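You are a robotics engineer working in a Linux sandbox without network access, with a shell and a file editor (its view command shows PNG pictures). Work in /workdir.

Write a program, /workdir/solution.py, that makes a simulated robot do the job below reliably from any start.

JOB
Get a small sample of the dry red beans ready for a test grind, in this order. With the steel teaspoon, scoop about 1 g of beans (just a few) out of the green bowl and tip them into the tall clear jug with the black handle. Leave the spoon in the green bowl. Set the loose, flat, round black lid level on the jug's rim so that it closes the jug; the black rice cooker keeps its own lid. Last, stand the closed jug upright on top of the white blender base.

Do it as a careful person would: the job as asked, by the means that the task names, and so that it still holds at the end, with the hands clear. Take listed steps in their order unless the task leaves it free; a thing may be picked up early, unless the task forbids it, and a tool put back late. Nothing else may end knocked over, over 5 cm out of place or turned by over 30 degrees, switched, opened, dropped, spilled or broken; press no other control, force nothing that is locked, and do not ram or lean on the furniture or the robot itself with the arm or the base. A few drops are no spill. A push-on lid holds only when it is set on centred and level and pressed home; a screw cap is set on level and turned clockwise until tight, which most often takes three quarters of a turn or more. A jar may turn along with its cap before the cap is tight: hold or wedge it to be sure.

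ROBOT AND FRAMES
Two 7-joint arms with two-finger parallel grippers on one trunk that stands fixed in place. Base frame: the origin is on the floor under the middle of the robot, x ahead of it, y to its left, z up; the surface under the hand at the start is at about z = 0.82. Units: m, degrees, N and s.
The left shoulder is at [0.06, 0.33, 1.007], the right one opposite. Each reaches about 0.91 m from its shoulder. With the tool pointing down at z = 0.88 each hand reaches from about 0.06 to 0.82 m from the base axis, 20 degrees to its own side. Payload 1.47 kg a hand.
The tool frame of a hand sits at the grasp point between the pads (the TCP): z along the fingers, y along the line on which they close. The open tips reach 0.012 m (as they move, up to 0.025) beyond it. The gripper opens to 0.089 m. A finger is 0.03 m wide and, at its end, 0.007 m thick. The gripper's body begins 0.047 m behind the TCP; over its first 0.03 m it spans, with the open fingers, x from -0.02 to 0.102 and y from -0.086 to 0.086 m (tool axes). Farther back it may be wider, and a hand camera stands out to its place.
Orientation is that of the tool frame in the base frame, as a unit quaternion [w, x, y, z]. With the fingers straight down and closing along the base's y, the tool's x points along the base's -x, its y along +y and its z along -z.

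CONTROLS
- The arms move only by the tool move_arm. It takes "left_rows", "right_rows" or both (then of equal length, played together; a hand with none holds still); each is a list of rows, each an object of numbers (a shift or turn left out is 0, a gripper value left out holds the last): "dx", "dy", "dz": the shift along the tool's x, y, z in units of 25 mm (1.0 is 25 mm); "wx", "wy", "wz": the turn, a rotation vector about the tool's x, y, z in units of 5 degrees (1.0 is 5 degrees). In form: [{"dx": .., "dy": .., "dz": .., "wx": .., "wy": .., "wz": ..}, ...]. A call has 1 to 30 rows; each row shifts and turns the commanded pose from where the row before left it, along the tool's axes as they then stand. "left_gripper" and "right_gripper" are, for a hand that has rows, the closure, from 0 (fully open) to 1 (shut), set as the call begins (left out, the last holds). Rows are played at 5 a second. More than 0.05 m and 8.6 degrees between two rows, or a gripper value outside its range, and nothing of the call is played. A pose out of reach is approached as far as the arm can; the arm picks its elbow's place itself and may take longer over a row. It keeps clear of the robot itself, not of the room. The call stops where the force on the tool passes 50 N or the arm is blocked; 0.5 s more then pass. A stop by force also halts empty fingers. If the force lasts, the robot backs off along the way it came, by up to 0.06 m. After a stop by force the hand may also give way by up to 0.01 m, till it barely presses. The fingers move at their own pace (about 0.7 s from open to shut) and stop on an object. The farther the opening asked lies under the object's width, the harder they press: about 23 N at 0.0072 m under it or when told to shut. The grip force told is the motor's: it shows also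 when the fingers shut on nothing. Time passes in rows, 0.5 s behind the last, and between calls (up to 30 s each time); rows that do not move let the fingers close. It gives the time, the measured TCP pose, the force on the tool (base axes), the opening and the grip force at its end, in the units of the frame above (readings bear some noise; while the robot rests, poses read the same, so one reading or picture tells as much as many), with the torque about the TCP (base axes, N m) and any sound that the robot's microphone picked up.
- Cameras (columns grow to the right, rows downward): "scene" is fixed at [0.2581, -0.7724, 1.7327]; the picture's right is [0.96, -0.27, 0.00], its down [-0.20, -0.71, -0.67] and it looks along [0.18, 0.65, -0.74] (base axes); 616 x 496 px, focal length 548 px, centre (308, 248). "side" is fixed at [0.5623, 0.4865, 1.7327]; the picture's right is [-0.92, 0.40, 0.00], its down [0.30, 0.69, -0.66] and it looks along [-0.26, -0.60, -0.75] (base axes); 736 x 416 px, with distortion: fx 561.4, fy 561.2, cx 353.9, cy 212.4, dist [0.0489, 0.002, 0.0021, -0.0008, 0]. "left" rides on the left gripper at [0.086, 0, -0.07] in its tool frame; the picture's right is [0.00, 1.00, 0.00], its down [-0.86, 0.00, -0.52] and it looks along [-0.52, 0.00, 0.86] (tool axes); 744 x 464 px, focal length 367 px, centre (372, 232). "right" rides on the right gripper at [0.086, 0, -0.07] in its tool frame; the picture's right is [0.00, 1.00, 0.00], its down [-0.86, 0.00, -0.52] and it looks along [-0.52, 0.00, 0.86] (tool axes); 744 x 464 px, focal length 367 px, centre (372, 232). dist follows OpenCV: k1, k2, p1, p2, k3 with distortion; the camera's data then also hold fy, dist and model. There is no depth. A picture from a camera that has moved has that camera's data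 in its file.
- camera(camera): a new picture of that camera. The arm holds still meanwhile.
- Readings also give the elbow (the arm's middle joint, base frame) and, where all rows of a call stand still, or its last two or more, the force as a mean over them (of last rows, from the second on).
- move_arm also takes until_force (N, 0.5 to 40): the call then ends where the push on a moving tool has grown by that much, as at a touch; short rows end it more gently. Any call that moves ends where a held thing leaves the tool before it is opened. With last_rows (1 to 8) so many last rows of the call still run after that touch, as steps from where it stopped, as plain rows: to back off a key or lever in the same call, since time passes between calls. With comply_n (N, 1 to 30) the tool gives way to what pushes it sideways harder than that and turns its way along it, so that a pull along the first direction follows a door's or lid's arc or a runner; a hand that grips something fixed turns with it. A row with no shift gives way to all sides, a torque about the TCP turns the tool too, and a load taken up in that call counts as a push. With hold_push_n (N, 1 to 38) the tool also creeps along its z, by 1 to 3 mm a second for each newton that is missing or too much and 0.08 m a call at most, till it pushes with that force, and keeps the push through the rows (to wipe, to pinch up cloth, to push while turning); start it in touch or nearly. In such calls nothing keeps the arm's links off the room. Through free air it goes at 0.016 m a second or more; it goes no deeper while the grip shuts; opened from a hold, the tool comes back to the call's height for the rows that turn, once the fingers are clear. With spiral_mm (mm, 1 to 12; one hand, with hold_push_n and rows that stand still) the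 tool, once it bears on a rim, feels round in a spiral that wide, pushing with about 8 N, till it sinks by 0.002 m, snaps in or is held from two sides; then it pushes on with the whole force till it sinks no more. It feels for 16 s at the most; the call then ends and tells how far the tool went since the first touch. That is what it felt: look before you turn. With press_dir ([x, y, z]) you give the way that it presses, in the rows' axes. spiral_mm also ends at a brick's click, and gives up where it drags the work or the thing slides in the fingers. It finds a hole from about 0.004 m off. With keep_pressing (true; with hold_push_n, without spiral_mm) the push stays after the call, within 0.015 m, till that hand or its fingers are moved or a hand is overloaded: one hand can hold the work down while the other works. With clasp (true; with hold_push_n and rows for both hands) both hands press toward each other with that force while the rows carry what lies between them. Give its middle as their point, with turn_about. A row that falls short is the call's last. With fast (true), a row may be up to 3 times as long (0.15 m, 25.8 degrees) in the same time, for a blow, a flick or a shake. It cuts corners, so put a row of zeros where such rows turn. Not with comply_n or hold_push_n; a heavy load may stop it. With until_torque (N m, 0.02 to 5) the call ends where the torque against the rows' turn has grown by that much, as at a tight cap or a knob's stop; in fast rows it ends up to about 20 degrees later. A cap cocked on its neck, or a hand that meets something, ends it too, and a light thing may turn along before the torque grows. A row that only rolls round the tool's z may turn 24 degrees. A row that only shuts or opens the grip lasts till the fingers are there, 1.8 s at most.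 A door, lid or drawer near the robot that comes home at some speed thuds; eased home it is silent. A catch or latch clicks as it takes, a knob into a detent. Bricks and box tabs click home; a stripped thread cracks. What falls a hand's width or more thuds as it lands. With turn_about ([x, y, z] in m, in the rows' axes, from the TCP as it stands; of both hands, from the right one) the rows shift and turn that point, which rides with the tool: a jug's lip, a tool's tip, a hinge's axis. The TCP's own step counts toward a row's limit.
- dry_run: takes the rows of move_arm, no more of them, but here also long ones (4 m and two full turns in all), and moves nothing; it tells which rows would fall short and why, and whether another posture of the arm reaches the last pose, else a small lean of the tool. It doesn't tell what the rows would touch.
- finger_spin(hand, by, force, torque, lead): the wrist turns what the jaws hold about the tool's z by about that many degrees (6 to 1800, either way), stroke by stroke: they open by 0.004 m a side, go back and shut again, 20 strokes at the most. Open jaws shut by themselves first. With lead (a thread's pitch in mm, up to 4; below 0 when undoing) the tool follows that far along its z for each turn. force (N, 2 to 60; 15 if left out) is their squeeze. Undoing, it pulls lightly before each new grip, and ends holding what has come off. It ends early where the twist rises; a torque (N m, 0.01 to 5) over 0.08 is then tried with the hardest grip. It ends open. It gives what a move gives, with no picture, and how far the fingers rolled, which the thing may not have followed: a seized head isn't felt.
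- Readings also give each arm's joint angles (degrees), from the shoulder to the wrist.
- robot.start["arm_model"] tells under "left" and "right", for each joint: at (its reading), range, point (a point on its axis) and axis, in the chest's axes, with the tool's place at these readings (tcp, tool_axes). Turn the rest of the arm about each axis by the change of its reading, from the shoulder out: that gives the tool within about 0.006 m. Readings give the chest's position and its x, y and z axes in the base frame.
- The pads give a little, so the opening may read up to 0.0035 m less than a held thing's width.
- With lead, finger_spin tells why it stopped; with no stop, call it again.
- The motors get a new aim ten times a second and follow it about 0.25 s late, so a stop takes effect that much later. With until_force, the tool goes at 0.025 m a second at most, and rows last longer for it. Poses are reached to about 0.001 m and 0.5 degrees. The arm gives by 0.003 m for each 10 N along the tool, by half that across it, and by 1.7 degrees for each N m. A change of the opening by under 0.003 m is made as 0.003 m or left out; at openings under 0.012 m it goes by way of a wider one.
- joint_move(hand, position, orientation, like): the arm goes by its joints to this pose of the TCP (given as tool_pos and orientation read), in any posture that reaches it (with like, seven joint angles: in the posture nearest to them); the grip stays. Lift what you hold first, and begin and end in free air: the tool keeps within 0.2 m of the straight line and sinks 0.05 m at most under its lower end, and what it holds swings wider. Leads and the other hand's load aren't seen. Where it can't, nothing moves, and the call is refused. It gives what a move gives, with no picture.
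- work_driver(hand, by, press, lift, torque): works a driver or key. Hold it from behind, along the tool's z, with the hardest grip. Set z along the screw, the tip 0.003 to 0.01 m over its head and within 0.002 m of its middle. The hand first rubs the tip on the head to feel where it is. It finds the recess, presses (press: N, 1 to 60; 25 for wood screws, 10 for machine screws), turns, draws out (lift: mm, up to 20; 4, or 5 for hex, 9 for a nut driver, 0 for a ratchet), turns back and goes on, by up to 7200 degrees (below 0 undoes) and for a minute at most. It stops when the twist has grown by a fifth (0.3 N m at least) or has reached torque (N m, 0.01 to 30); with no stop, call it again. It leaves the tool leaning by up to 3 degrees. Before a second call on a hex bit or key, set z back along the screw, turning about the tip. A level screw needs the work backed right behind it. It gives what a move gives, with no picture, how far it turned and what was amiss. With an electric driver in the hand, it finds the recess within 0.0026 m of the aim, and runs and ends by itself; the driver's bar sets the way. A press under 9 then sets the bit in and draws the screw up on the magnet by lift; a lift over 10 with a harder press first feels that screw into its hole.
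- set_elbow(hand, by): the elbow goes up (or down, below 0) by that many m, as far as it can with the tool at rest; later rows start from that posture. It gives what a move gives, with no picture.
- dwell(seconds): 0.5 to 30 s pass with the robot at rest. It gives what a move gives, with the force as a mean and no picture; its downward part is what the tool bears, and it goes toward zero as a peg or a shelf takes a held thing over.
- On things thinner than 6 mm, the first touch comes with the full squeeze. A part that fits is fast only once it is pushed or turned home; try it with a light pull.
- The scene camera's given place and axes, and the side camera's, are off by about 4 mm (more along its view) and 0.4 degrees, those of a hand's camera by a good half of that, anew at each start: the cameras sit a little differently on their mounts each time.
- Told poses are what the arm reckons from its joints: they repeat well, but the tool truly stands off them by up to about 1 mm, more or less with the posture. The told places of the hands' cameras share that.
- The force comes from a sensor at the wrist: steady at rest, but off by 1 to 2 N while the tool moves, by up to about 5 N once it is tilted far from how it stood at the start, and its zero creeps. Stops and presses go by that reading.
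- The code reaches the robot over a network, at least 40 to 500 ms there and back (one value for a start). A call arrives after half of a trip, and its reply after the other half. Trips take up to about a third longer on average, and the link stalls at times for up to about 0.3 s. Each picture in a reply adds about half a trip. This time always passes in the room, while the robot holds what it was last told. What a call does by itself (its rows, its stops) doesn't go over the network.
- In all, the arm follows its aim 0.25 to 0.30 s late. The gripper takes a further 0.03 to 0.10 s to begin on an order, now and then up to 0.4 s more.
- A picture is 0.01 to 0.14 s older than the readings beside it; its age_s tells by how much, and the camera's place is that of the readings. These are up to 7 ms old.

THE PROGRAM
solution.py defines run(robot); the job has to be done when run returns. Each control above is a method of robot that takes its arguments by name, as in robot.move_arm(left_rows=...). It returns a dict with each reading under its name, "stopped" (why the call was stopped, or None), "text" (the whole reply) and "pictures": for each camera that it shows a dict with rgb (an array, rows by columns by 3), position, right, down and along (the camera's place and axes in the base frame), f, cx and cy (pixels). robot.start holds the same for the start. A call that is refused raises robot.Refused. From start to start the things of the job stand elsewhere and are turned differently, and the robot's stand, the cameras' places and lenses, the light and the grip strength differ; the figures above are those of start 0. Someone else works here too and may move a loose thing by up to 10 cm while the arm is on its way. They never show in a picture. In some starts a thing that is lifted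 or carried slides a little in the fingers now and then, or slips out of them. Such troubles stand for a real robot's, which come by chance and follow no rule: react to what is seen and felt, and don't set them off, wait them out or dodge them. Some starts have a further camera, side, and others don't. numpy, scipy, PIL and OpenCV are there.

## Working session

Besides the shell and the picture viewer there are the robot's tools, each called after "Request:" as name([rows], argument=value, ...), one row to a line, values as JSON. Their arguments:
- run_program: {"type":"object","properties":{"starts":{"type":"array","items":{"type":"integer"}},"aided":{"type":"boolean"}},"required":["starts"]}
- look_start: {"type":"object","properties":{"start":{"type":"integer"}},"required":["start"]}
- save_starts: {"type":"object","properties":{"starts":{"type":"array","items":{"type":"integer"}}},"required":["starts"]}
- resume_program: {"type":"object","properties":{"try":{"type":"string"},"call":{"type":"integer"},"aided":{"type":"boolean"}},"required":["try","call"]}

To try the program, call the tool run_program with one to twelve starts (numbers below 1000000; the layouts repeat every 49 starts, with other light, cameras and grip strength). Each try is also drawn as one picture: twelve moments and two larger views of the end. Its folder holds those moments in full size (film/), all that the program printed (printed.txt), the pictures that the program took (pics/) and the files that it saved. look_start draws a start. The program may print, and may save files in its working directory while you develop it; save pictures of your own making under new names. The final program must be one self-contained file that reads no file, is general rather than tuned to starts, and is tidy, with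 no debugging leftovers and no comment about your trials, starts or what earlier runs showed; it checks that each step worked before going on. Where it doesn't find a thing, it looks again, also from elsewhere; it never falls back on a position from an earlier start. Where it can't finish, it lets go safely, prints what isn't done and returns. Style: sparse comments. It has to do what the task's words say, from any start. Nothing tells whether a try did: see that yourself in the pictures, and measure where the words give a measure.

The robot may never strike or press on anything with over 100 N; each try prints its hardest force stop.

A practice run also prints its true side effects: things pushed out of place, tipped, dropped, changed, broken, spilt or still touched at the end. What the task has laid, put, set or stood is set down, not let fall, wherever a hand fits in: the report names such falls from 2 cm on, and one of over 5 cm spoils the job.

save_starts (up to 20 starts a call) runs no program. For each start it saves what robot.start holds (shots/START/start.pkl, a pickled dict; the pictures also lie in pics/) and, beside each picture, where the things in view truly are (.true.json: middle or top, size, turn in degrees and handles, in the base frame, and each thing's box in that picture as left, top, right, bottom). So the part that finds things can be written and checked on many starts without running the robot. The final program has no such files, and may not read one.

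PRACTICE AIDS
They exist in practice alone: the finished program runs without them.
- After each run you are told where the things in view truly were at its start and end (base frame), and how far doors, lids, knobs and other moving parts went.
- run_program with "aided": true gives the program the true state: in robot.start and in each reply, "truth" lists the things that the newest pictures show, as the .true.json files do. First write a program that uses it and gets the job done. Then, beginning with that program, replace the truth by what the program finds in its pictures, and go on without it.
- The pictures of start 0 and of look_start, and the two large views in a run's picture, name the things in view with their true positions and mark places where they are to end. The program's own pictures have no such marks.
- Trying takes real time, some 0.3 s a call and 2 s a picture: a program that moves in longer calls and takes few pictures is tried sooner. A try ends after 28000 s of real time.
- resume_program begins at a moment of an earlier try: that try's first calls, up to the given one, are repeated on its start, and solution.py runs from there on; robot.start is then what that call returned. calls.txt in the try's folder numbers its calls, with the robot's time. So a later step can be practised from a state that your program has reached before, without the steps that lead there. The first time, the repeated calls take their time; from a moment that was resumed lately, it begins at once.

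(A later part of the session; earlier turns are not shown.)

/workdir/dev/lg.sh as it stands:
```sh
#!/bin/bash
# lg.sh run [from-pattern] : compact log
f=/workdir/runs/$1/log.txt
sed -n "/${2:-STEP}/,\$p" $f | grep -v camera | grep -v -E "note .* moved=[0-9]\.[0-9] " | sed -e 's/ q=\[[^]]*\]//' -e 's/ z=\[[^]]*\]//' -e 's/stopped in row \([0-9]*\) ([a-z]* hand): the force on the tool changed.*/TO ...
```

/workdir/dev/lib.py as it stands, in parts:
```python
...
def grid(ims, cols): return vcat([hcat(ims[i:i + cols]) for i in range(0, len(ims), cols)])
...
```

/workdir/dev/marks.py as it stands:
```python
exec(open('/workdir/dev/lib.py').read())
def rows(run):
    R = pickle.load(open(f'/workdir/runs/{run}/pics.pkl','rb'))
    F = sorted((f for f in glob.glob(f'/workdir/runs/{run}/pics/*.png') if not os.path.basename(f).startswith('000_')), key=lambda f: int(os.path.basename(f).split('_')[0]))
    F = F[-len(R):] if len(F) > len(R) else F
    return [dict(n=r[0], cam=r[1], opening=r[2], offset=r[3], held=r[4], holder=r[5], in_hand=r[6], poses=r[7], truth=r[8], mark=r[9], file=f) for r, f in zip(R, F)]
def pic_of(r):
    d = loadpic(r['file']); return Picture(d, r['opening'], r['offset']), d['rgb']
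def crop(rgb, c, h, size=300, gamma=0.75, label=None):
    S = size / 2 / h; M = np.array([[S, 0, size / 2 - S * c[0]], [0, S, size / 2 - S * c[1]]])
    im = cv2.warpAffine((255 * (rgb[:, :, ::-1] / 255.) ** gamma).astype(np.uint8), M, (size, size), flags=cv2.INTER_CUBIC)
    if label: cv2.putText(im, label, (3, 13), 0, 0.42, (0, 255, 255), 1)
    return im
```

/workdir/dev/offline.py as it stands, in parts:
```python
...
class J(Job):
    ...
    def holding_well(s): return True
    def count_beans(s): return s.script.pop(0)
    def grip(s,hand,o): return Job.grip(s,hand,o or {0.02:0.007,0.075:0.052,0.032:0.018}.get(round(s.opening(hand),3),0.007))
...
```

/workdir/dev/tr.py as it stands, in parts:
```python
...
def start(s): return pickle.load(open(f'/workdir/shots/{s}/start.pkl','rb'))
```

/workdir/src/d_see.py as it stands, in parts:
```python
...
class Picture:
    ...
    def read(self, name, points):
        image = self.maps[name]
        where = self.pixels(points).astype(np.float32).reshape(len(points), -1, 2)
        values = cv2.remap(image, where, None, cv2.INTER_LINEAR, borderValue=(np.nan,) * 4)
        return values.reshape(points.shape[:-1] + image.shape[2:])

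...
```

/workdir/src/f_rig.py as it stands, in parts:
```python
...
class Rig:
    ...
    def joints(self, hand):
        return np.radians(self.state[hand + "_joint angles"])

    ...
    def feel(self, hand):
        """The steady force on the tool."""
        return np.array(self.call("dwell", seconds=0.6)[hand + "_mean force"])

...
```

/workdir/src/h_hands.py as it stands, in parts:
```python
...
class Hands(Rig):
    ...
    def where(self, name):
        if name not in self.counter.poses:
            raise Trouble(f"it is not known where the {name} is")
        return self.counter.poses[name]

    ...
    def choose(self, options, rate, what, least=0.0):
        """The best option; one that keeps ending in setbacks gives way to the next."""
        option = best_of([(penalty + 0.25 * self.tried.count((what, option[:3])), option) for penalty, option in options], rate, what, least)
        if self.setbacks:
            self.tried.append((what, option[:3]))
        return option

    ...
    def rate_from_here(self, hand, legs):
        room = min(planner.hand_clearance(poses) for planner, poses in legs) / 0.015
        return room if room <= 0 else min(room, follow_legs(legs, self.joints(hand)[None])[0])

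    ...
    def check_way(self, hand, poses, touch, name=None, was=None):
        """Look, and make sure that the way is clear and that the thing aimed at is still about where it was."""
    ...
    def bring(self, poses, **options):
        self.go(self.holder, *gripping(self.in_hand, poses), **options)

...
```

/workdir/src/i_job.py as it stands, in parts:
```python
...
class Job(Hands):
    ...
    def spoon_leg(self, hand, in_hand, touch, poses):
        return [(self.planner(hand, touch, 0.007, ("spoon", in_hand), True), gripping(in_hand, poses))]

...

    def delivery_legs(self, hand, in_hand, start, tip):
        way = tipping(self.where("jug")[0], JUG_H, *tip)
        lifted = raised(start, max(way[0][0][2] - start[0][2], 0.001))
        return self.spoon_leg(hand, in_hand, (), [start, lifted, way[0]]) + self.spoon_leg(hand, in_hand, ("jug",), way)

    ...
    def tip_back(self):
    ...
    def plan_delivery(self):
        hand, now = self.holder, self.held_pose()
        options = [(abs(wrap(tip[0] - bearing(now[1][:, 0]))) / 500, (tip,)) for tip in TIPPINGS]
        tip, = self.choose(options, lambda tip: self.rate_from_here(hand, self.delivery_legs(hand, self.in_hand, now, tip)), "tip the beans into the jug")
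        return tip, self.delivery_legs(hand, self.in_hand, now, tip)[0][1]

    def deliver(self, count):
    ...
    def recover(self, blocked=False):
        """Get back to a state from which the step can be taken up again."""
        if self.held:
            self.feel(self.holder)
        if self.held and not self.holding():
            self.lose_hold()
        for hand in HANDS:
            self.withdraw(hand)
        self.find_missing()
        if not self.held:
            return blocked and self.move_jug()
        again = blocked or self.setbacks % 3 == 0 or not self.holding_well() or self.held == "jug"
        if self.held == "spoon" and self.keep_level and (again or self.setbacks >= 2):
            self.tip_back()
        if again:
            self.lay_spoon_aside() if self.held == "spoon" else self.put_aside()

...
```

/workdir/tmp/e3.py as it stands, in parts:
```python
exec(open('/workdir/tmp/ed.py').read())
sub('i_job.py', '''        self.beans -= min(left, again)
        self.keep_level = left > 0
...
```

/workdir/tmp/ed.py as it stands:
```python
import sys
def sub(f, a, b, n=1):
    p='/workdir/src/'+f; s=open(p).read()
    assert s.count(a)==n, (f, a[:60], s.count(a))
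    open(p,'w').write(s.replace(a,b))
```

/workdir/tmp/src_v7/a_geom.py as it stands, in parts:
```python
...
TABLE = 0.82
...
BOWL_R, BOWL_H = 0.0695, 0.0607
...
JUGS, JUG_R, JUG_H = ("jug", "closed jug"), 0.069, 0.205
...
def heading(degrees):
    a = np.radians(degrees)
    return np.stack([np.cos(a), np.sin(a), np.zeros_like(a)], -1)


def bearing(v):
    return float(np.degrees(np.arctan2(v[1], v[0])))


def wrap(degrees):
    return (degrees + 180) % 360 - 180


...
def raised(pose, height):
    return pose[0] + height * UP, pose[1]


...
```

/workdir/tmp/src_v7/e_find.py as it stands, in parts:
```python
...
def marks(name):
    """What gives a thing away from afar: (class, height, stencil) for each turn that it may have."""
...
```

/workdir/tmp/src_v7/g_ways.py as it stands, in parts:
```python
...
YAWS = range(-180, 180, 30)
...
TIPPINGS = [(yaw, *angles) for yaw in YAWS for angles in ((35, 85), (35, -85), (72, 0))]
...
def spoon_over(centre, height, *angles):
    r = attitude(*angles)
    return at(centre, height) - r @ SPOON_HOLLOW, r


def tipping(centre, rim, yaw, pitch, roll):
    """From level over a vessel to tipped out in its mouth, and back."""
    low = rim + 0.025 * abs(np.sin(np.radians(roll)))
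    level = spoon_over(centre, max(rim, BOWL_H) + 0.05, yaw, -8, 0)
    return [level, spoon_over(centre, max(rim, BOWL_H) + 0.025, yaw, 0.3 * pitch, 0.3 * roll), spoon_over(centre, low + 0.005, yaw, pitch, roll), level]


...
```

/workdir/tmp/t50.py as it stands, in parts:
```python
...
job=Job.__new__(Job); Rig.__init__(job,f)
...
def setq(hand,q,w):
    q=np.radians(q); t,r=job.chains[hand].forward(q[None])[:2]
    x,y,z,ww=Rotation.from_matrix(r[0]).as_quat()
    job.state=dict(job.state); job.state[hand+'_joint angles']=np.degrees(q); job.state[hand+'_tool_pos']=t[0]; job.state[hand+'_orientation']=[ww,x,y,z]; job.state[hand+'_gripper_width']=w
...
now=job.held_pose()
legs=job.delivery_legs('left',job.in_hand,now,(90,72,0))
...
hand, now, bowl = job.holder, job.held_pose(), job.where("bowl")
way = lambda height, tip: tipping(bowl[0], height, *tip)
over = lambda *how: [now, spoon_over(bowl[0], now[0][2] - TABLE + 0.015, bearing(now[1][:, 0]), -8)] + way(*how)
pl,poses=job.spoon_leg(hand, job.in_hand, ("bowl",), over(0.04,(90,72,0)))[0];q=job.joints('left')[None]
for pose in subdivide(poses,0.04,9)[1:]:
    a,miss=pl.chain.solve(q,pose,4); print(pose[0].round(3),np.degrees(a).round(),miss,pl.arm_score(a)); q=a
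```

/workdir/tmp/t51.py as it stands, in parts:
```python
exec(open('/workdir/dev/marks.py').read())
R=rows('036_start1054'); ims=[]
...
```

View /workdir/tmp/m.png

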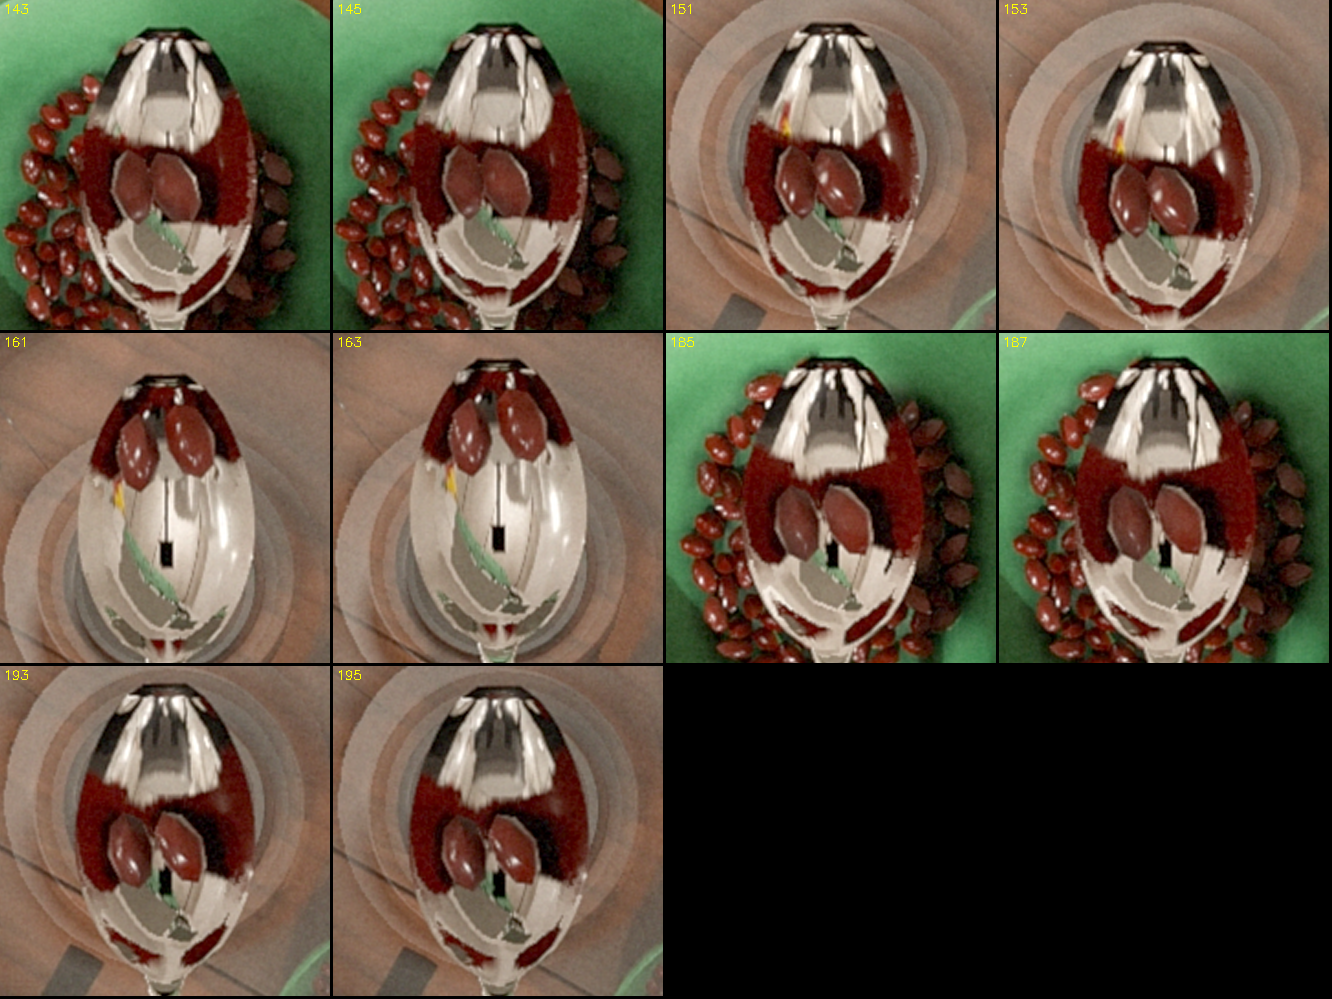

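View /workdir/tmp/m_injug.png

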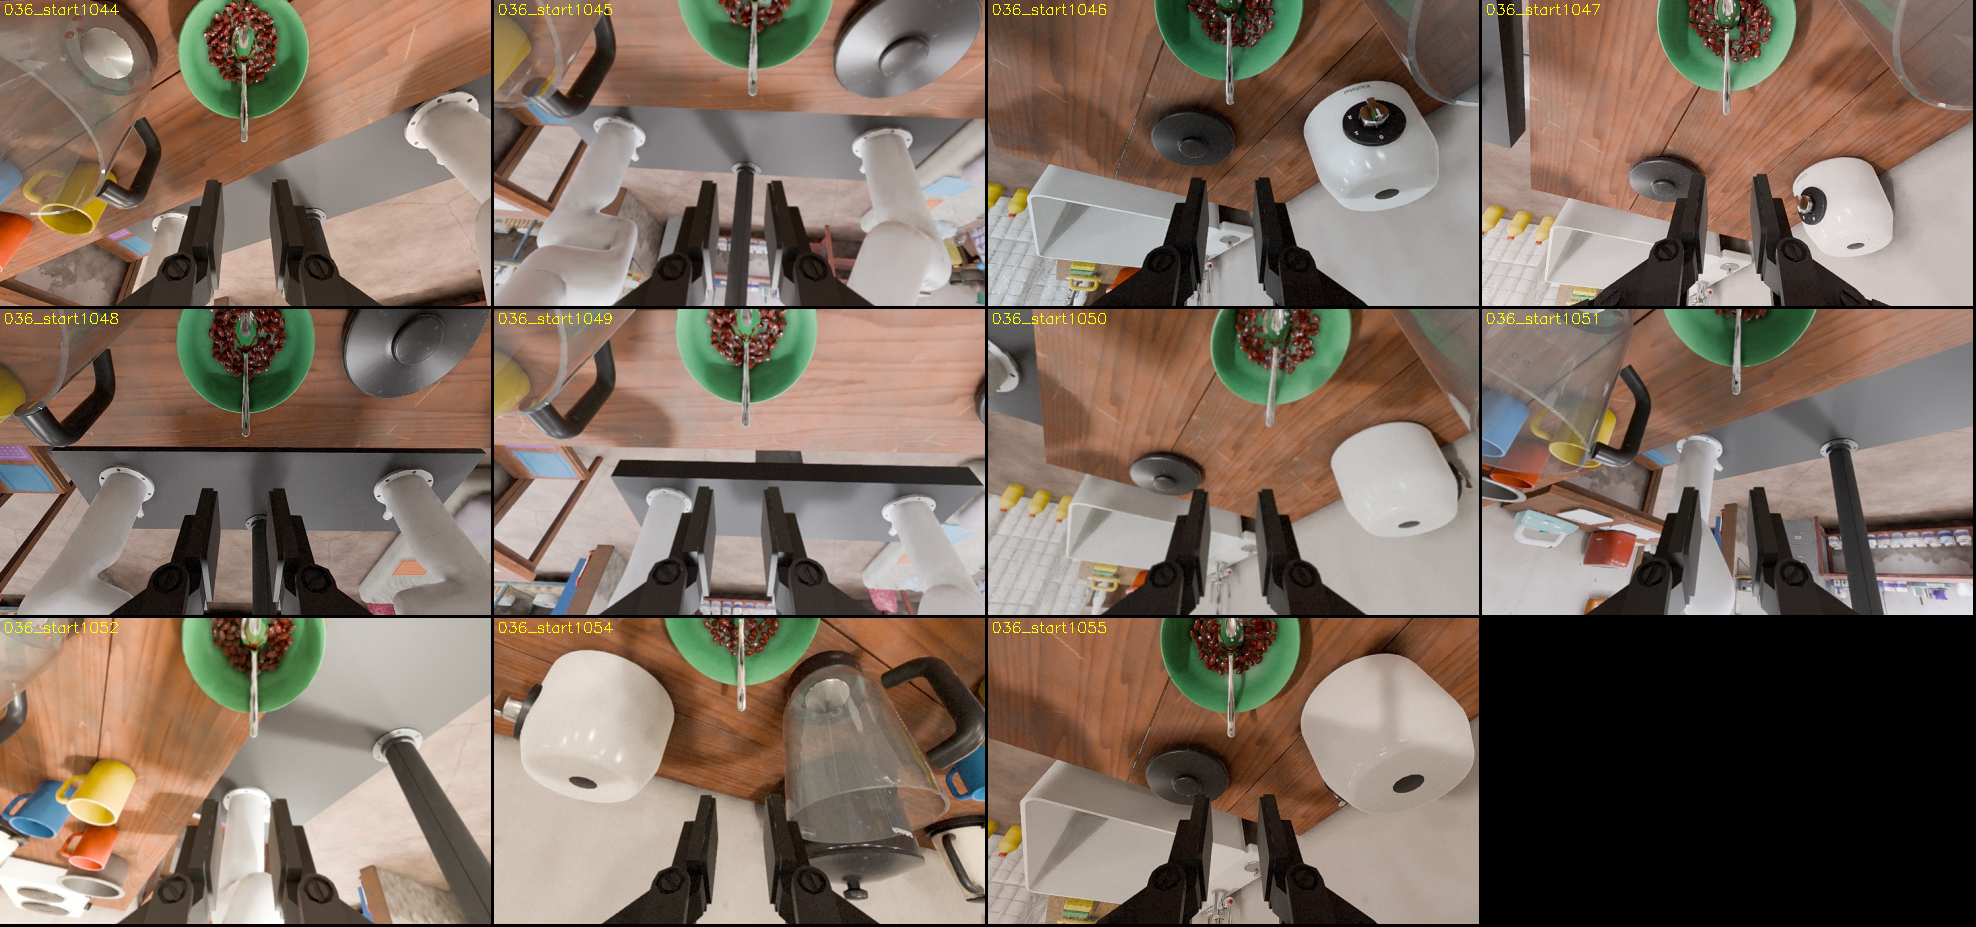

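```bash
cd /workdir && dev/lg.sh 036_start1046 '' 200 | awk '/\[179\]/{p=1} /\[216\]/{p=0} p' | grep -v "^slip\|dwell" | head -50;  echo ......; dev/lg.sh 036_start1046 '' 200 | awk '/\[242\]|\[243\]/{p=1} /\[32[0-9]\]/{p=0} p' | grep -v "^slip\|dwell" | head -90
```

```text
[179] 305.0 r n=8  p=[0.4624,0.04,1.0336] w=0.0056/26.6 F=[0.1,0.3,0.0] T=[-0.04,-0.02,0.0]  
TROUBLE the spoon has slid in the fingers
STEP tipping the beans into the jug 1
[181] 309.2 r n=5 {uf: 8} p=[0.4616,0.0398,1.0899] w=0.0056/26.6 F=[-0.2,0.2,-0.7] T=[-0.02,-0.03,0.0]  
best put the spoon down (np.float64(0.3925000000000006),np.float64(0.24999999999999983),0,0.235) 0.47
[182] 311.4 r n=6  p=[0.398,0.2509,1.0871] w=0.0056/26.8 F=[-0.1,0.2,-0.5] T=[-0.01,0.01,-0.02]  
held spoon f=1.00 s=1.00 shift=[-0.7,0.3,0.4] turn=[0.0,0.1,-0.1] at=[0.3903,0.2508,1.0556] ypr=[-0.0,3.4,0.1] true=[0.39,0.251,1.062] 0.0 tilt=5
[186] 321.1 r n=21 {uf: 4} p=[0.3981,0.2495,0.882] w=0.0056/26.9 F=[0.2,0.2,-0.4] T=[-0.02,0.05,-0.01]  
held spoon f=1.00 s=1.00 shift=[-1.1,-0.4,0.2] turn=[-0.1,-0.0,-0.1] at=[0.3917,0.2487,0.8497] ypr=[0.9,-1.3,0.1] true=[0.391,0.249,0.856] 1.0 tilt=3
[188] 322.7 r n=2 {uf: 4} p=[0.3989,0.2506,0.867] w=0.0056/26.8 F=[0.1,0.1,-0.2] T=[-0.01,0.05,-0.01]  
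[190] 326.3 r n=20 {uf: 2} p=[0.3987,0.2507,0.8549] w=0.0056/27.0 F=[0.0,0.2,0.9] T=[-0.01,-0.01,-0.02]  TOUCH 9
[192] 328.4 r n=1  p=[0.3988,0.2508,0.855] w=0.0056/27.1 F=[-0.4,-0.1,1.7] T=[-0.06,-0.03,-0.04]  
[194] 330.7 r n=1 {'right_gripper': 0.7303370786516854} p=[0.3983,0.2504,0.854] w=0.024/0.0 F=[0.01,0.05,0.15] T=[0.0,0.01,0.0]  
[195] 332.4 r n=5  p=[0.3701,0.2511,0.8949] w=0.024/0.0 F=[0.1,0.0,-0.4] T=[0.0,0.01,-0.01]  
[198] 341.6 r n=14 {uf: 8} p=[0.3702,0.2509,1.0898] w=0.024/0.0 F=[0.3,0.1,-0.3] T=[-0.02,0.04,-0.02]  
best scoop and tip the beans (0,(0,35,85)) 0.4
best scoop and tip the beans (0,(30,35,85)) 0.55
best take the spoon for scooping ('right',25,15) 0.65
[201] 348.7 r n=1 {'right_gripper': 0.7752808988764045} p=[0.3704,0.2508,1.09] w=0.02/0.1 F=[0.29,0.08,-0.23] T=[-0.01,0.04,-0.01]  
[202] 349.8 r n=2  p=[0.3649,0.2501,1.0903] w=0.02/0.1 F=[-0.1,0.2,-0.1] T=[-0.02,0.01,-0.02]  
[205] 354.8 r n=10 {uf: 4} p=[0.3649,0.2496,0.9986] w=0.02/0.1 F=[0.3,-0.1,0.0] T=[0.01,0.05,0.01]  
[208] 358.9 r n=7 {uf: 4} p=[0.3644,0.2495,0.9293] w=0.02/0.1 F=[0.1,0.0,0.2] T=[0.0,0.04,0.0]  
[211] 362.8 r n=7 {uf: 4} p=[0.3826,0.2489,0.8622] w=0.02/0.0 F=[0.4,0.0,-0.1] T=[0.01,0.06,0.01]  
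TROUBLE the spoon is not between the fingers
STEP tipping the beans into the jug 2
[213] 372.9 r n=16 {uf: 8} p=[0.3837,0.2498,1.0895] w=0.02/0.0 F=[0.2,-0.1,0.1] T=[0.02,0.05,0.01]  
note spoon [0.4534,0.1947] -4 f=1.00 s=0.96 doubt=4.9 moved=83.2 err=[1.4,-2.3],0.9
best scoop and tip the beans (0,(0,35,-85)) 0.4
best scoop and tip the beans (0,(60,35,-85)) 0.51
best reach the spoon ('right',-25,-55,-0.025,180) 0.32
[215] 379.8 r n=1 {'right_gripper': 0.7752808988764045} p=[0.3837,0.2497,1.0896] w=0.02/0.0 F=[0.09,-0.17,0.03] T=[0.02,0.03,0.01]  
......
[243] 439.2 r n=1 {'right_gripper': 0.7752808988764045} p=[0.3478,0.2016,1.0897] w=0.02/0.1 F=[0.44,0.2,-0.25] T=[-0.01,0.07,-0.02]  
[244] 440.1 r n=1  p=[0.3579,0.1992,1.0909] w=0.02/0.0 F=[0.3,0.1,-0.2] T=[-0.02,0.06,-0.02]  
[247] 445.1 r n=10 {uf: 4} p=[0.3582,0.1995,0.998] w=0.02/0.1 F=[0.5,0.0,-0.2] T=[0.0,0.07,-0.01]  
[250] 449.1 r n=7 {uf: 4} p=[0.3584,0.1993,0.9296] w=0.02/0.1 F=[0.4,-0.2,-0.2] T=[0.03,0.06,0.01]  
[253] 453.6 r n=9 {uf: 4} p=[0.4045,0.1942,0.863] w=0.02/0.0 F=[0.4,-0.1,-0.4] T=[0.02,0.04,0.01]  
centring [ 1.36 -0.83  1.18] 0.95
[255] 454.7 r n=1  p=[0.4068,0.1944,0.8628] w=0.02/0.0 F=[0.2,-0.1,-0.2] T=[0.01,0.04,0.0]  
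centring [-0.22 -0.33 -0.04] 0.98
no room to level
centring [-0.16 -0.2  -0.12] 0.95
[258] 457.8 r n=11 {uf: 3} p=[0.4064,0.1951,0.8498] w=0.02/0.1 F=[0.4,0.0,0.4] T=[0.01,0.06,0.0]  TOUCH 10
[259] 459.0 r n=1 {'right_gripper': 1.0} p=[0.4063,0.1949,0.8497] w=0.0068/27.0 F=[0.36,-0.01,0.02] T=[0.01,0.08,0.0]  
[261] 460.7 r n=4  p=[0.406,0.1948,0.8635] w=0.0064/27.2 F=[0.4,0.0,0.2] T=[0.02,0.11,-0.01]  
[262] 462.5 r n=11  p=[0.3593,0.199,0.9649] w=0.0/23.0 F=[0.5,0.1,0.1] T=[-0.01,0.11,-0.01]  stopped in row 6 (right hand): the held thing left the tool; the commanded pose is now the measured one
TROUBLE the right hand did not get where it should (stopped in row 6 (right hand): the held thing left the tool; the commanded pose is now the measured one)
STEP tipping the beans into the jug 5
[264] 464.8 r n=1 {'right_gripper': 0.7303370786516854} p=[0.3595,0.1991,0.965] w=0.024/0.3 F=[0.44,0.03,0.02] T=[0.0,0.11,0.0]  
[265] 470.5 r n=9 {uf: 8} p=[0.359,0.1982,1.09] w=0.024/0.0 F=[0.6,-0.1,0.1] T=[0.01,0.11,-0.01]  
note spoon [0.3582,0.2126] -10 f=1.00 s=1.00 doubt=4.3 moved=20.1 err=[-0.8,-2.4],1.5
best scoop and tip the beans (0,(30,35,-85)) 0.35
best scoop and tip the beans (-30,(0,35,85)) 0.44
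best take the spoon for scooping ('right',25,0) 0.6
[267] 478.2 r n=1 {'right_gripper': 0.7752808988764045} p=[0.3592,0.1981,1.09] w=0.02/0.1 F=[0.65,-0.24,0.14] T=[0.04,0.12,0.01]  
[268] 479.5 r n=2  p=[0.3492,0.2151,1.09] w=0.02/0.0 F=[0.1,-0.4,0.5] T=[0.06,0.08,0.01]  
[271] 484.6 r n=10 {uf: 4} p=[0.351,0.2143,0.9987] w=0.02/0.1 F=[0.7,-0.2,0.5] T=[0.04,0.12,0.01]  
[274] 488.7 r n=7 {uf: 4} p=[0.3507,0.2156,0.9284] w=0.02/0.1 F=[0.5,-0.1,0.2] T=[0.01,0.1,0.0]  
[277] 492.7 r n=7 {uf: 4} p=[0.3513,0.2166,0.863] w=0.02/0.1 F=[0.4,-0.3,0.4] T=[0.04,0.08,0.02]  
centring [0.83 0.26 0.84] 0.8
[279] 496.1 r n=7 {uf: 4} p=[0.4031,0.2056,0.872] w=0.02/0.1 F=[0.3,-0.6,0.2] T=[0.08,0.08,0.04]  
[280] 498.5 r n=9 {uf: 2.5} p=[0.4031,0.2055,0.86] w=0.02/0.0 F=[0.1,-0.4,0.9] T=[0.05,0.08,0.03]  TOUCH 9
[281] 499.7 r n=3  p=[0.4028,0.2059,0.8713] w=0.02/0.1 F=[0.4,-0.5,-0.1] T=[0.07,0.06,0.04]  
[282] 501.4 r n=5  p=[0.3521,0.2165,0.8622] w=0.02/0.1 F=[0.2,-0.2,0.2] T=[0.03,0.05,0.01]  
centring [ 0.24  1.11 -0.22] 0.85
[284] 502.5 r n=1  p=[0.3515,0.2152,0.8626] w=0.02/0.0 F=[0.3,-0.4,0.3] T=[0.07,0.07,0.02]  
centring [ 0.37 -0.15  0.04] 0.86
[286] 505.1 r n=11 {uf: 3} p=[0.3517,0.2155,0.8496] w=0.02/0.1 F=[0.4,-0.3,0.5] T=[0.0,0.08,0.0]  TOUCH 9
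[287] 506.4 r n=1 {'right_gripper': 1.0} p=[0.3517,0.2156,0.8496] w=0.0068/27.0 F=[0.44,-0.15,0.24] T=[0.01,0.09,-0.01]  
[289] 508.1 r n=4  p=[0.351,0.214,0.8631] w=0.0068/27.3 F=[0.4,-0.5,-0.1] T=[0.07,0.08,0.02]  
[290] 510.0 r n=10  p=[0.3515,0.2149,0.9884] w=0.0/22.2 F=[0.4,-0.7,-0.2] T=[0.09,0.07,0.04]  stopped in row 6 (right hand): the held thing left the tool; the commanded pose is now the measured one
TROUBLE the right hand did not get where it should (stopped in row 6 (right hand): the held thing left the tool; the commanded pose is now the measured one)
STEP tipping the beans into the jug 6
[292] 512.4 r n=1 {'right_gripper': 0.7303370786516854} p=[0.3515,0.2149,0.9884] w=0.024/0.1 F=[0.59,-0.54,0.06] T=[0.08,0.08,0.03]  
[293] 517.2 r n=8 {uf: 8} p=[0.3513,0.2145,1.0898] w=0.024/0.0 F=[0.7,-0.4,0.2] T=[0.07,0.12,0.02]  
note spoon [0.3107,0.2249] -7 f=1.00 s=1.00 doubt=4.1 moved=50.8 err=[-0.3,-2.1],1.2
best scoop and tip the beans (0,(-60,35,85)) 0.31
best scoop and tip the beans (-30,(30,35,85)) 0.4
best take the spoon for scooping ('right',18,0) 0.48
[295] 525.0 r n=1 {'right_gripper': 0.7752808988764045} p=[0.3514,0.2143,1.0897] w=0.02/0.1 F=[0.64,-0.4,0.44] T=[0.06,0.12,0.02]  
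[296] 525.9 r n=1  p=[0.3054,0.2254,1.0906] w=0.02/0.0 F=[0.7,-0.6,0.0] T=[0.09,0.1,0.03]  
[299] 530.9 r n=10 {uf: 4} p=[0.3021,0.2272,0.9978] w=0.02/0.0 F=[0.4,-0.2,0.3] T=[0.04,0.07,0.01]  
[302] 535.0 r n=7 {uf: 4} p=[0.305,0.227,0.929] w=0.02/0.0 F=[0.5,-0.5,0.4] T=[0.07,0.09,0.02]  
[305] 539.5 r n=7 {uf: 4} p=[0.3039,0.2265,0.8625] w=0.02/0.0 F=[0.6,-0.3,0.6] T=[0.06,0.11,0.02]  
centring [ 1.78 -1.24  1.05] 0.67
[307] 540.6 r n=1  p=[0.3057,0.2268,0.8625] w=0.02/0.0 F=[0.6,-0.4,0.4] T=[0.06,0.09,0.02]  
centring [ 0.12 -0.4   0.56] 0.74
[309] 544.1 r n=7 {uf: 4} p=[0.3614,0.2201,0.8696] w=0.02/0.0 F=[0.2,-0.2,0.5] T=[0.03,0.06,0.01]  
[310] 546.3 r n=9 {uf: 2.5} p=[0.3613,0.2207,0.8592] w=0.02/0.0 F=[0.7,-0.5,0.8] T=[0.05,0.1,0.03]  TOUCH 8
[311] 547.5 r n=3  p=[0.3622,0.2204,0.8702] w=0.02/0.1 F=[0.3,-0.2,0.0] T=[0.03,0.04,0.01]  
[312] 549.2 r n=5  p=[0.305,0.2268,0.8628] w=0.02/0.0 F=[0.3,-0.3,0.4] T=[0.06,0.06,0.02]  
centring [ 0.62 -0.13  0.9 ] 0.79
[314] 551.9 r n=11 {uf: 3} p=[0.3051,0.2271,0.8491] w=0.02/0.1 F=[0.7,-0.3,0.7] T=[0.02,0.12,0.01]  TOUCH 9
[315] 553.1 r n=1 {'right_gripper': 1.0} p=[0.3051,0.2271,0.849] w=0.0068/27.3 F=[0.66,-0.22,0.42] T=[0.03,0.1,0.01]  
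[317] 554.9 r n=4  p=[0.3053,0.2264,0.8625] w=0.0068/27.6 F=[0.5,-0.4,0.1] T=[0.07,0.1,0.01]  
[318] 557.6 r n=10  p=[0.3057,0.2268,1.0898] w=0.0068/27.7 F=[0.7,0.0,-0.2] T=[0.03,0.09,0.0]  
held spoon f=1.00 s=1.00 shift=[-0.5,-0.4,0.9] turn=[0.1,-0.1,-0.1] at=[0.3118,0.2256,1.0617] ypr=[-7.0,-2.2,0.7] true=[0.312,0.226,1.068] -7.0 tilt=3
best scoop and tip the beans (-30,(60,35,-85)) 0.35
```

```bash
cd /workdir && cat > tmp/t52.py <<'EOF'
exec(open('/workdir/dev/marks.py').read())
R=rows('036_start1046'); ims=[]
for r in R:
    if r['n'] in (214,229,232,238,257,260,266,267,285,286,287,288,294,295):
        pic,rgb=pic_of(r); im=(255*(rgb[:,:,::-1]/255.)**0.7).astype(np.uint8); im=cv2.resize(im,None,fx=0.66,fy=0.66,interpolation=cv2.INTER_AREA); cv2.putText(im,str(r['n'])+r['cam'],(3,14),0,0.5,(0,255,255),1); ims.append(im)
cv2.imwrite('tmp/m.png',grid(ims,4))
EOF
python3 tmp/t52.py
```

```text
(no output)
```

View /workdir/tmp/m.png

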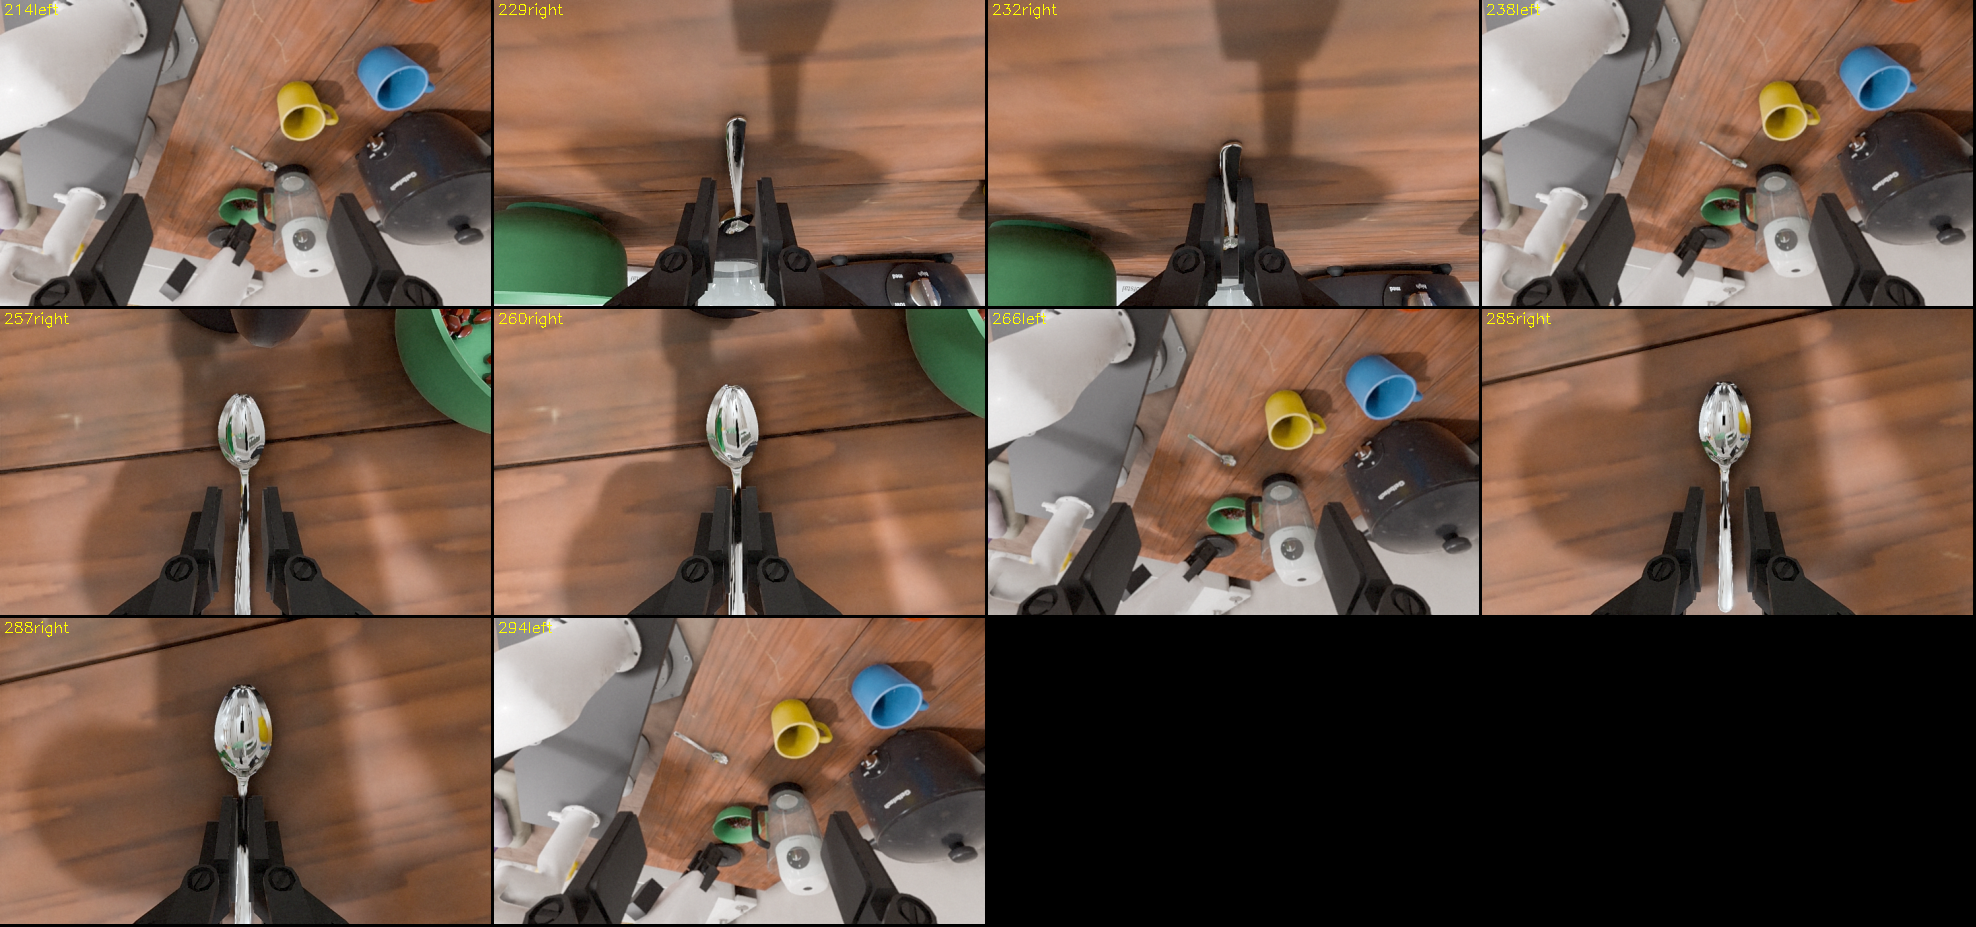

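```bash
cd /workdir && cp -r src tmp/src_v8 && cat > tmp/e50.py <<'EOF'
exec(open('/workdir/tmp/ed.py').read())
sub('i_job.py','''    def delivery_legs(self, hand, in_hand, start, tip):
        way = tipping(self.where("jug")[0], JUG_H, *tip)
        lifted = raised(start, max(way[0][0][2] - start[0][2], 0.001))
''','''    def delivery_legs(self, hand, in_hand, start, tip, drawn=0.0):
        """Up, drawn that far toward the shoulder, then over to the jug and tipped."""
        way = tipping(self.where("jug")[0], JUG_H, *tip)
        inward = heading(bearing(self.chains[hand].points[0] - start[0]))
        lifted = raised((start[0] + drawn * inward, start[1]), max(way[0][0][2] - start[0][2], 0.001))
''')
sub('i_job.py','''        options = [(abs(wrap(tip[0] - bearing(now[1][:, 0]))) / 500, (tip,)) for tip in TIPPINGS]
        tip, = self.choose(options, lambda tip: self.rate_from_here(hand, self.delivery_legs(hand, self.in_hand, now, tip)), "tip the beans into the jug")
        return tip, self.delivery_legs(hand, self.in_hand, now, tip)[0][1]
''','''        legs = functools.partial(self.delivery_legs, hand, self.in_hand, now)
        options = [(abs(wrap(tip[0] - bearing(now[1][:, 0]))) / 500 + 6 * drawn, (tip, drawn)) for tip in TIPPINGS for drawn in (0.0, 0.04)]
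        how = self.choose(options, lambda *how: self.rate_from_here(hand, legs(*how)), "tip the beans into the jug")
        return how[0], legs(*how)[0][1]
''')
sub('i_job.py','''        way = lambda height, tip: tipping(bowl[0], height, *tip)
        over = lambda *how: [now, spoon_over(bowl[0], now[0][2] - TABLE + 0.015, bearing(now[1][:, 0]), -8)] + way(*how)
        options = [(abs(wrap(tip[0] - bearing(now[1][:, 0]))) / 500 + 3 * (height - 0.04), (height, tip))
                   for tip in TIPPINGS + [(yaw, 58, 0) for yaw in YAWS] for height in (0.04, BOWL_H, 0.1, 0.14)]
        rate = lambda *how: self.rate_from_here(hand, self.spoon_leg(hand, self.in_hand, ("bowl",), over(*how)))
        how = self.choose(options, rate, "tip the beans back")
        self.bring(over(*how)[1:3], step=0.015, degrees=4)
        self.check_way(hand, list, (), "bowl", bowl)
        self.bring(way(*how)[1:3], step=0.015, degrees=6)
        self.feel(hand)
        self.bring(way(*how)[3:])
''','''        yaw, above = bearing(now[1][:, 0]), now[0][2] - TABLE + 0.015
        way = lambda height, tip, arrival: [now, spoon_over(bowl[0], arrival, yaw, -8)] + tipping(bowl[0], height, *tip)
        options = [(abs(wrap(tip[0] - yaw)) / 500 + 3 * (height - 0.04) + 0.3 * (arrival != above), (height, tip, arrival))
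                   for tip in TIPPINGS + [(turned, 58, 0) for turned in YAWS] for height in (0.04, BOWL_H, 0.1, 0.14) for arrival in {above, min(above, 0.14)}]
        rate = lambda *how: self.rate_from_here(hand, self.spoon_leg(hand, self.in_hand, ("bowl",), way(*how)))
        poses = way(*self.choose(options, rate, "tip the beans back"))
        self.bring(poses[1:3], step=0.015, degrees=4)
        self.check_way(hand, list, (), "bowl", bowl)
        self.bring(poses[3:5], step=0.015, degrees=6)
        self.feel(hand)
        self.bring(poses[5:])
''')
sub('i_job.py','''        if self.held == "spoon" and self.keep_level and (again or self.setbacks >= 2):
''','''        if self.held == "spoon" and self.keep_level and (again or self.setbacks >= 2) and self.setbacks < 6:
''')
EOF
python3 tmp/e50.py && grep -n "def heading\|def bearing" -A4 src/a_geom.py && cat > tmp/t53.py <<'EOF'
exec(open('/workdir/tmp/t50.py').read().split("for q in (")[0])
def SAY(*a): print(*a)
job.parked={'right':job.joints('right')}
job.bring=lambda *a,**k: None; job.check_way=lambda *a: None; job.feel=lambda *a:None; job.withdraw=lambda *a:None
for q in ([54,38,3,67,-19,96,148],[53,30,1,56,-20,113,139]):
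    setq('left',q,0.0067); t=time.time()
    job.plan_delivery(); print(time.time()-t); job.tip_back(); print(time.time()-t)
EOF
OMP_NUM_THREADS=1 python3 tmp/t53.py
```

```text
62:def heading(degrees):
63-    a = np.radians(degrees)
64-    return np.stack([np.cos(a), np.sin(a), np.zeros_like(a)], -1)
65-
66-
67:def bearing(v):
68-    return float(np.degrees(np.arctan2(v[1], v[0])))
69-
70-
71-def wrap(degrees):
{'bowl': array([ 0.4396, -0.05  ,  0.82  ]), 'jug': array([0.5184, 0.091 , 0.82  ]), 'lid': array([ 0.5153, -0.237 ,  0.82  ]), 'base': array([ 0.767 , -0.1208,  0.82  ]), 'cooker': array([0.7132, 0.3172, 0.82  ]), 'yellow': array([0.3794, 0.303 , 0.82  ]), 'blue': array([0.4798, 0.4289, 0.82  ]), 'red': array([0.3777, 0.5607, 0.82  ])} 0.8950000000000007
   best tip the beans into the jug ((90, 72, 0), 0.04) 0.46
0.3043994903564453
   best tip the beans back (0.04, (0, 72, 0), np.float64(0.11189949918915686)) 0.52
0.6315867900848389
   best tip the beans into the jug ((90, 72, 0), 0.0) 0.7
0.0677497386932373
   best tip the beans back (0.04, (0, 72, 0), 0.14) 0.22
1.0936477184295654
```

```bash
cd /workdir && cat > tmp/e51.py <<'EOF'
exec(open('/workdir/tmp/ed.py').read())
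sub('i_job.py','''        if self.held == "spoon" and self.keep_level and (again or self.setbacks >= 2) and self.setbacks < 6:
            self.tip_back()
''','''        if self.held == "spoon" and self.keep_level and (again or self.setbacks >= 2):
            with contextlib.suppress(Blocked):
                self.tip_back()
''')
EOF
python3 tmp/e51.py; sed -i 's/def count_beans(s): return s.script.pop(0)/def count_beans(s): return (s.script.pop(0),)*2/' dev/offline.py; (OMP_NUM_THREADS=1 timeout 560 python3 dev/offline.py $(seq 0 24) > tmp/o1.txt 2>&1 &  OMP_NUM_THREADS=1 timeout 560 python3 dev/offline.py $(seq 25 48) > tmp/o2.txt 2>&1; wait); cut -c1-200 tmp/o1.txt tmp/o2.txt
```

```text
0 ok cpu11 J:spoon:dip_into_bowl:[7,46,11,-57,6,56,-36] J:spoon:dip_into_bowl:[44,-25,-37,-39,12,-1,8] J:spoon:dip_into_bowl:[46,-2,-53,-30,54,36,1] reac(L,-15,-15,0.0,0)0.66
1 ok cpu9 J:spoon:dip_into_bowl:[-36,11,30,-27,5,5,15] J:spoon:dip_into_bowl:[-36,25,37,-13,28,26,-4] R reac(L,15,0,0.0,180)0.65
2 FAIL [mount_jug: the left arm finds no clear way][clear_away: the left arm finds no clear way][clear_away: the left arm finds no clear way][clear_away: the left arm finds no clear way][clear_away: t
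3 ok cpu38 R J:spoon:dip_into_bowl:[-99,8,72,-13,70,-5,127] R J:spoon:dip_into_bowl:[13,-42,-6,-10,44,-25,-8] J:spoon:dip_into_bowl:[35,-23,-72,19,65,4,3] scoo(120,(60,72,0))0.15
4 ok cpu10 J:spoon:dip_into_bowl:[73,39,-51,-33,-1,45,37] R reac(L,-15,-15,0.0,0)0.66
5 ok cpu14 J:spoon:dip_into_bowl:[61,-39,-101,17,9,16,-104] J:spoon:dip_into_bowl:[-87,14,42,-14,51,15,-76] J:spoon:dip_into_bowl:[-15,-1,16,-10,-10,0,-13] J:spoon:dip_into_bowl:[-29,28,15,7,27,37,-26
6 ok cpu7 J:spoon:dip_into_bowl:[-13,-2,4,-8,9,15,-37] J:spoon:dip_into_bowl:[-54,-9,21,6,26,0,-104] R
7 ok cpu24 J:spoon:dip_into_bowl:[140,50,-52,-22,-61,-31,-258] J:spoon:dip_into_bowl:[-10,-4,7,16,-21,-7,23] J:spoon:dip_into_bowl:[-11,-3,52,20,-49,2,58] J:lid:seat_lid:[-40,52,47,-22,42,-20,3] J:lid
8 ok cpu11 J:spoon:dip_into_bowl:[30,41,-54,-76,50,58,-58] J:spoon:dip_into_bowl:[-26,61,29,-83,52,67,20]
9 ok cpu14 J:spoon:dip_into_bowl:[7,56,14,-60,-7,65,-27] R J:lid:seat_lid:[-56,82,47,-47,44,-22,-9]
10 ok cpu13 R R R R R take(L,12,0)0.23 look(R,-150,0.44)-0.21
11 ok cpu12 R R
12 ok cpu9 J:spoon:dip_into_bowl:[50,32,-71,-52,42,49,-57] J:spoon:dip_into_bowl:[20,15,39,-21,-22,-4,33] J:spoon:dip_into_bowl:[-17,-1,11,-13,-19,12,14] J:lid:seat_lid:[-46,51,49,-17,32,-10,10] J:lid
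13 ok cpu16 J:spoon:dip_into_bowl:[17,19,-31,-21,22,0,100] J:spoon:dip_into_bowl:[0,-87,54,84,-26,-14,-169] J:spoon:dip_into_bowl:[-66,34,18,-35,46,-36,-125] R
14 ok cpu16 J:spoon:dip_into_bowl:[82,-34,-96,30,-22,17,171] J:spoon:dip_into_bowl:[5,-14,-2,-39,8,-5,49] J:spoon:dip_into_bowl:[-32,26,13,11,32,7,-12] J:spoon:dip_into_bowl:[-40,3,22,-31,39,7,-4] J:s
15 ok cpu11 J:spoon:dip_into_bowl:[75,90,-39,-70,-23,26,59] J:spoon:dip_into_bowl:[0,35,-36,-50,56,51,-71] J:spoon:dip_into_bowl:[-48,66,45,-65,67,47,8] reac(R,15,0,-0.045,0)0.52
16 ok cpu17 R R
17 ok cpu15 J:spoon:dip_into_bowl:[-54,77,47,-56,33,26,95] J:spoon:dip_into_bowl:[-65,41,62,-50,33,45,12] R R
18 ok cpu13 J:spoon:dip_into_bowl:[74,-9,-63,-51,15,54,-38] J:spoon:dip_into_bowl:[-61,80,49,-50,76,30,4] R
19 ok cpu12 R R J:spoon:dip_into_bowl:[74,-8,-67,-47,16,50,-38] J:spoon:dip_into_bowl:[-57,78,45,-49,76,27,4] R reac(L,15,0,-0.025,0)0.57
20 ok cpu17 J:spoon:dip_into_bowl:[83,59,-76,-54,14,26,-77] R J:spoon:dip_into_bowl:[-48,40,33,-51,64,51,-57] take(L,135,-30,0)0.19
21 ok cpu15 R
22 ok cpu7 J:spoon:dip_into_bowl:[-19,-24,-42,29,54,3,-108] R R
23 ok cpu19 R
24 ok cpu16 R J:lid:seat_lid:[-19,30,20,-16,7,-10,-7] J:lid:seat_lid:[-46,50,34,-24,42,-9,1]
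25 ok cpu8 J:spoon:dip_into_bowl:[-42,66,10,-92,51,32,-38] J:spoon:dip_into_bowl:[-56,37,71,-67,16,55,-51] R R
26 ok cpu14 R R
27 ok cpu13 J:spoon:dip_into_bowl:[12,26,-39,-38,43,40,-65] J:spoon:dip_into_bowl:[-14,65,38,-57,33,47,-58] reac(L,-15,-15,0.0,0)0.66 put(R,-1,6,0,0.19,0)0.11
28 ok cpu21 R J:spoon:dip_into_bowl:[14,10,-19,-28,4,3,60] J:spoon:dip_into_bowl:[22,23,-21,-14,26,23,48] scoo(30,(0,35,85))0.08 scoo(30,(0,35,85))-0.1
29 ok cpu17 J:spoon:dip_into_bowl:[-55,94,50,-74,37,5,156] J:spoon:dip_into_bowl:[-47,50,38,-69,64,33,-18] scoo(30,(30,35,85))0.22 put(R,1,9,20,0.19,-110)-0.01
30 ok cpu12 R R J:spoon:dip_into_bowl:[-72,-3,41,-9,17,28,-128]
31 ok cpu7 R R look(R,-120,0.52)0.23
32 ok cpu13 R take(L,12,0)0.2
33 ok cpu6 J:spoon:dip_into_bowl:[-32,51,5,-68,47,24,-35] J:spoon:dip_into_bowl:[-38,64,41,-76,71,56,1] R
34 ok cpu11 J:spoon:dip_into_bowl:[32,-27,-73,17,-1,29,-17] J:spoon:dip_into_bowl:[21,-5,-82,-17,11,26,-39] J:spoon:dip_into_bowl:[22,-4,29,-8,-7,-17,-6]
35 ok cpu9 J:spoon:dip_into_bowl:[-12,45,28,-56,8,55,-36] R
36 ok cpu14 R R
37 ok cpu15 J:spoon:dip_into_bowl:[-82,66,42,-81,61,22,-77] J:spoon:dip_into_bowl:[-40,46,28,-79,54,71,-38] J:spoon:dip_into_bowl:[-25,63,32,-93,59,73,8] R
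38 ok cpu7 R
39 ok cpu11 J:spoon:dip_into_bowl:[-11,18,-20,-26,21,19,-155] R R
40 ok cpu8 J:spoon:dip_into_bowl:[55,36,-84,-60,51,55,-61] J:spoon:dip_into_bowl:[-35,62,34,-76,61,59,13]
41 ok cpu10 R R J:spoon:dip_into_bowl:[-49,67,45,-61,69,43,7] reac(L,-15,-15,0.0,0)0.66
42 ok cpu9 J:spoon:dip_into_bowl:[-56,41,36,-61,45,55,-16] R J:lid:seat_lid:[-35,35,16,-15,31,-2,-6] J:lid:seat_lid:[-36,59,40,-48,17,-5,-4] scoo(0,(0,35,85))0.22
43 ok cpu10 R
44 ok cpu19 J:spoon:dip_into_bowl:[-65,88,47,-71,46,7,168] R
45 ok cpu15 J:spoon:dip_into_bowl:[1,3,-44,-1,-23,37,99] R J:spoon:dip_into_bowl:[2,-99,-79,97,70,-31,-30]
46 ok cpu9 J:spoon:dip_into_bowl:[-21,0,-23,-26,25,4,-11] J:spoon:dip_into_bowl:[-78,27,21,-25,47,-12,-182] J:spoon:dip_into_bowl:[44,-24,-13,-5,-74,26,16] R
47 ok cpu5 J:spoon:dip_into_bowl:[-55,54,22,-69,55,19,-41] J:spoon:dip_into_bowl:[-43,67,44,-79,73,55,0] R
48 ok cpu10 R R R
```

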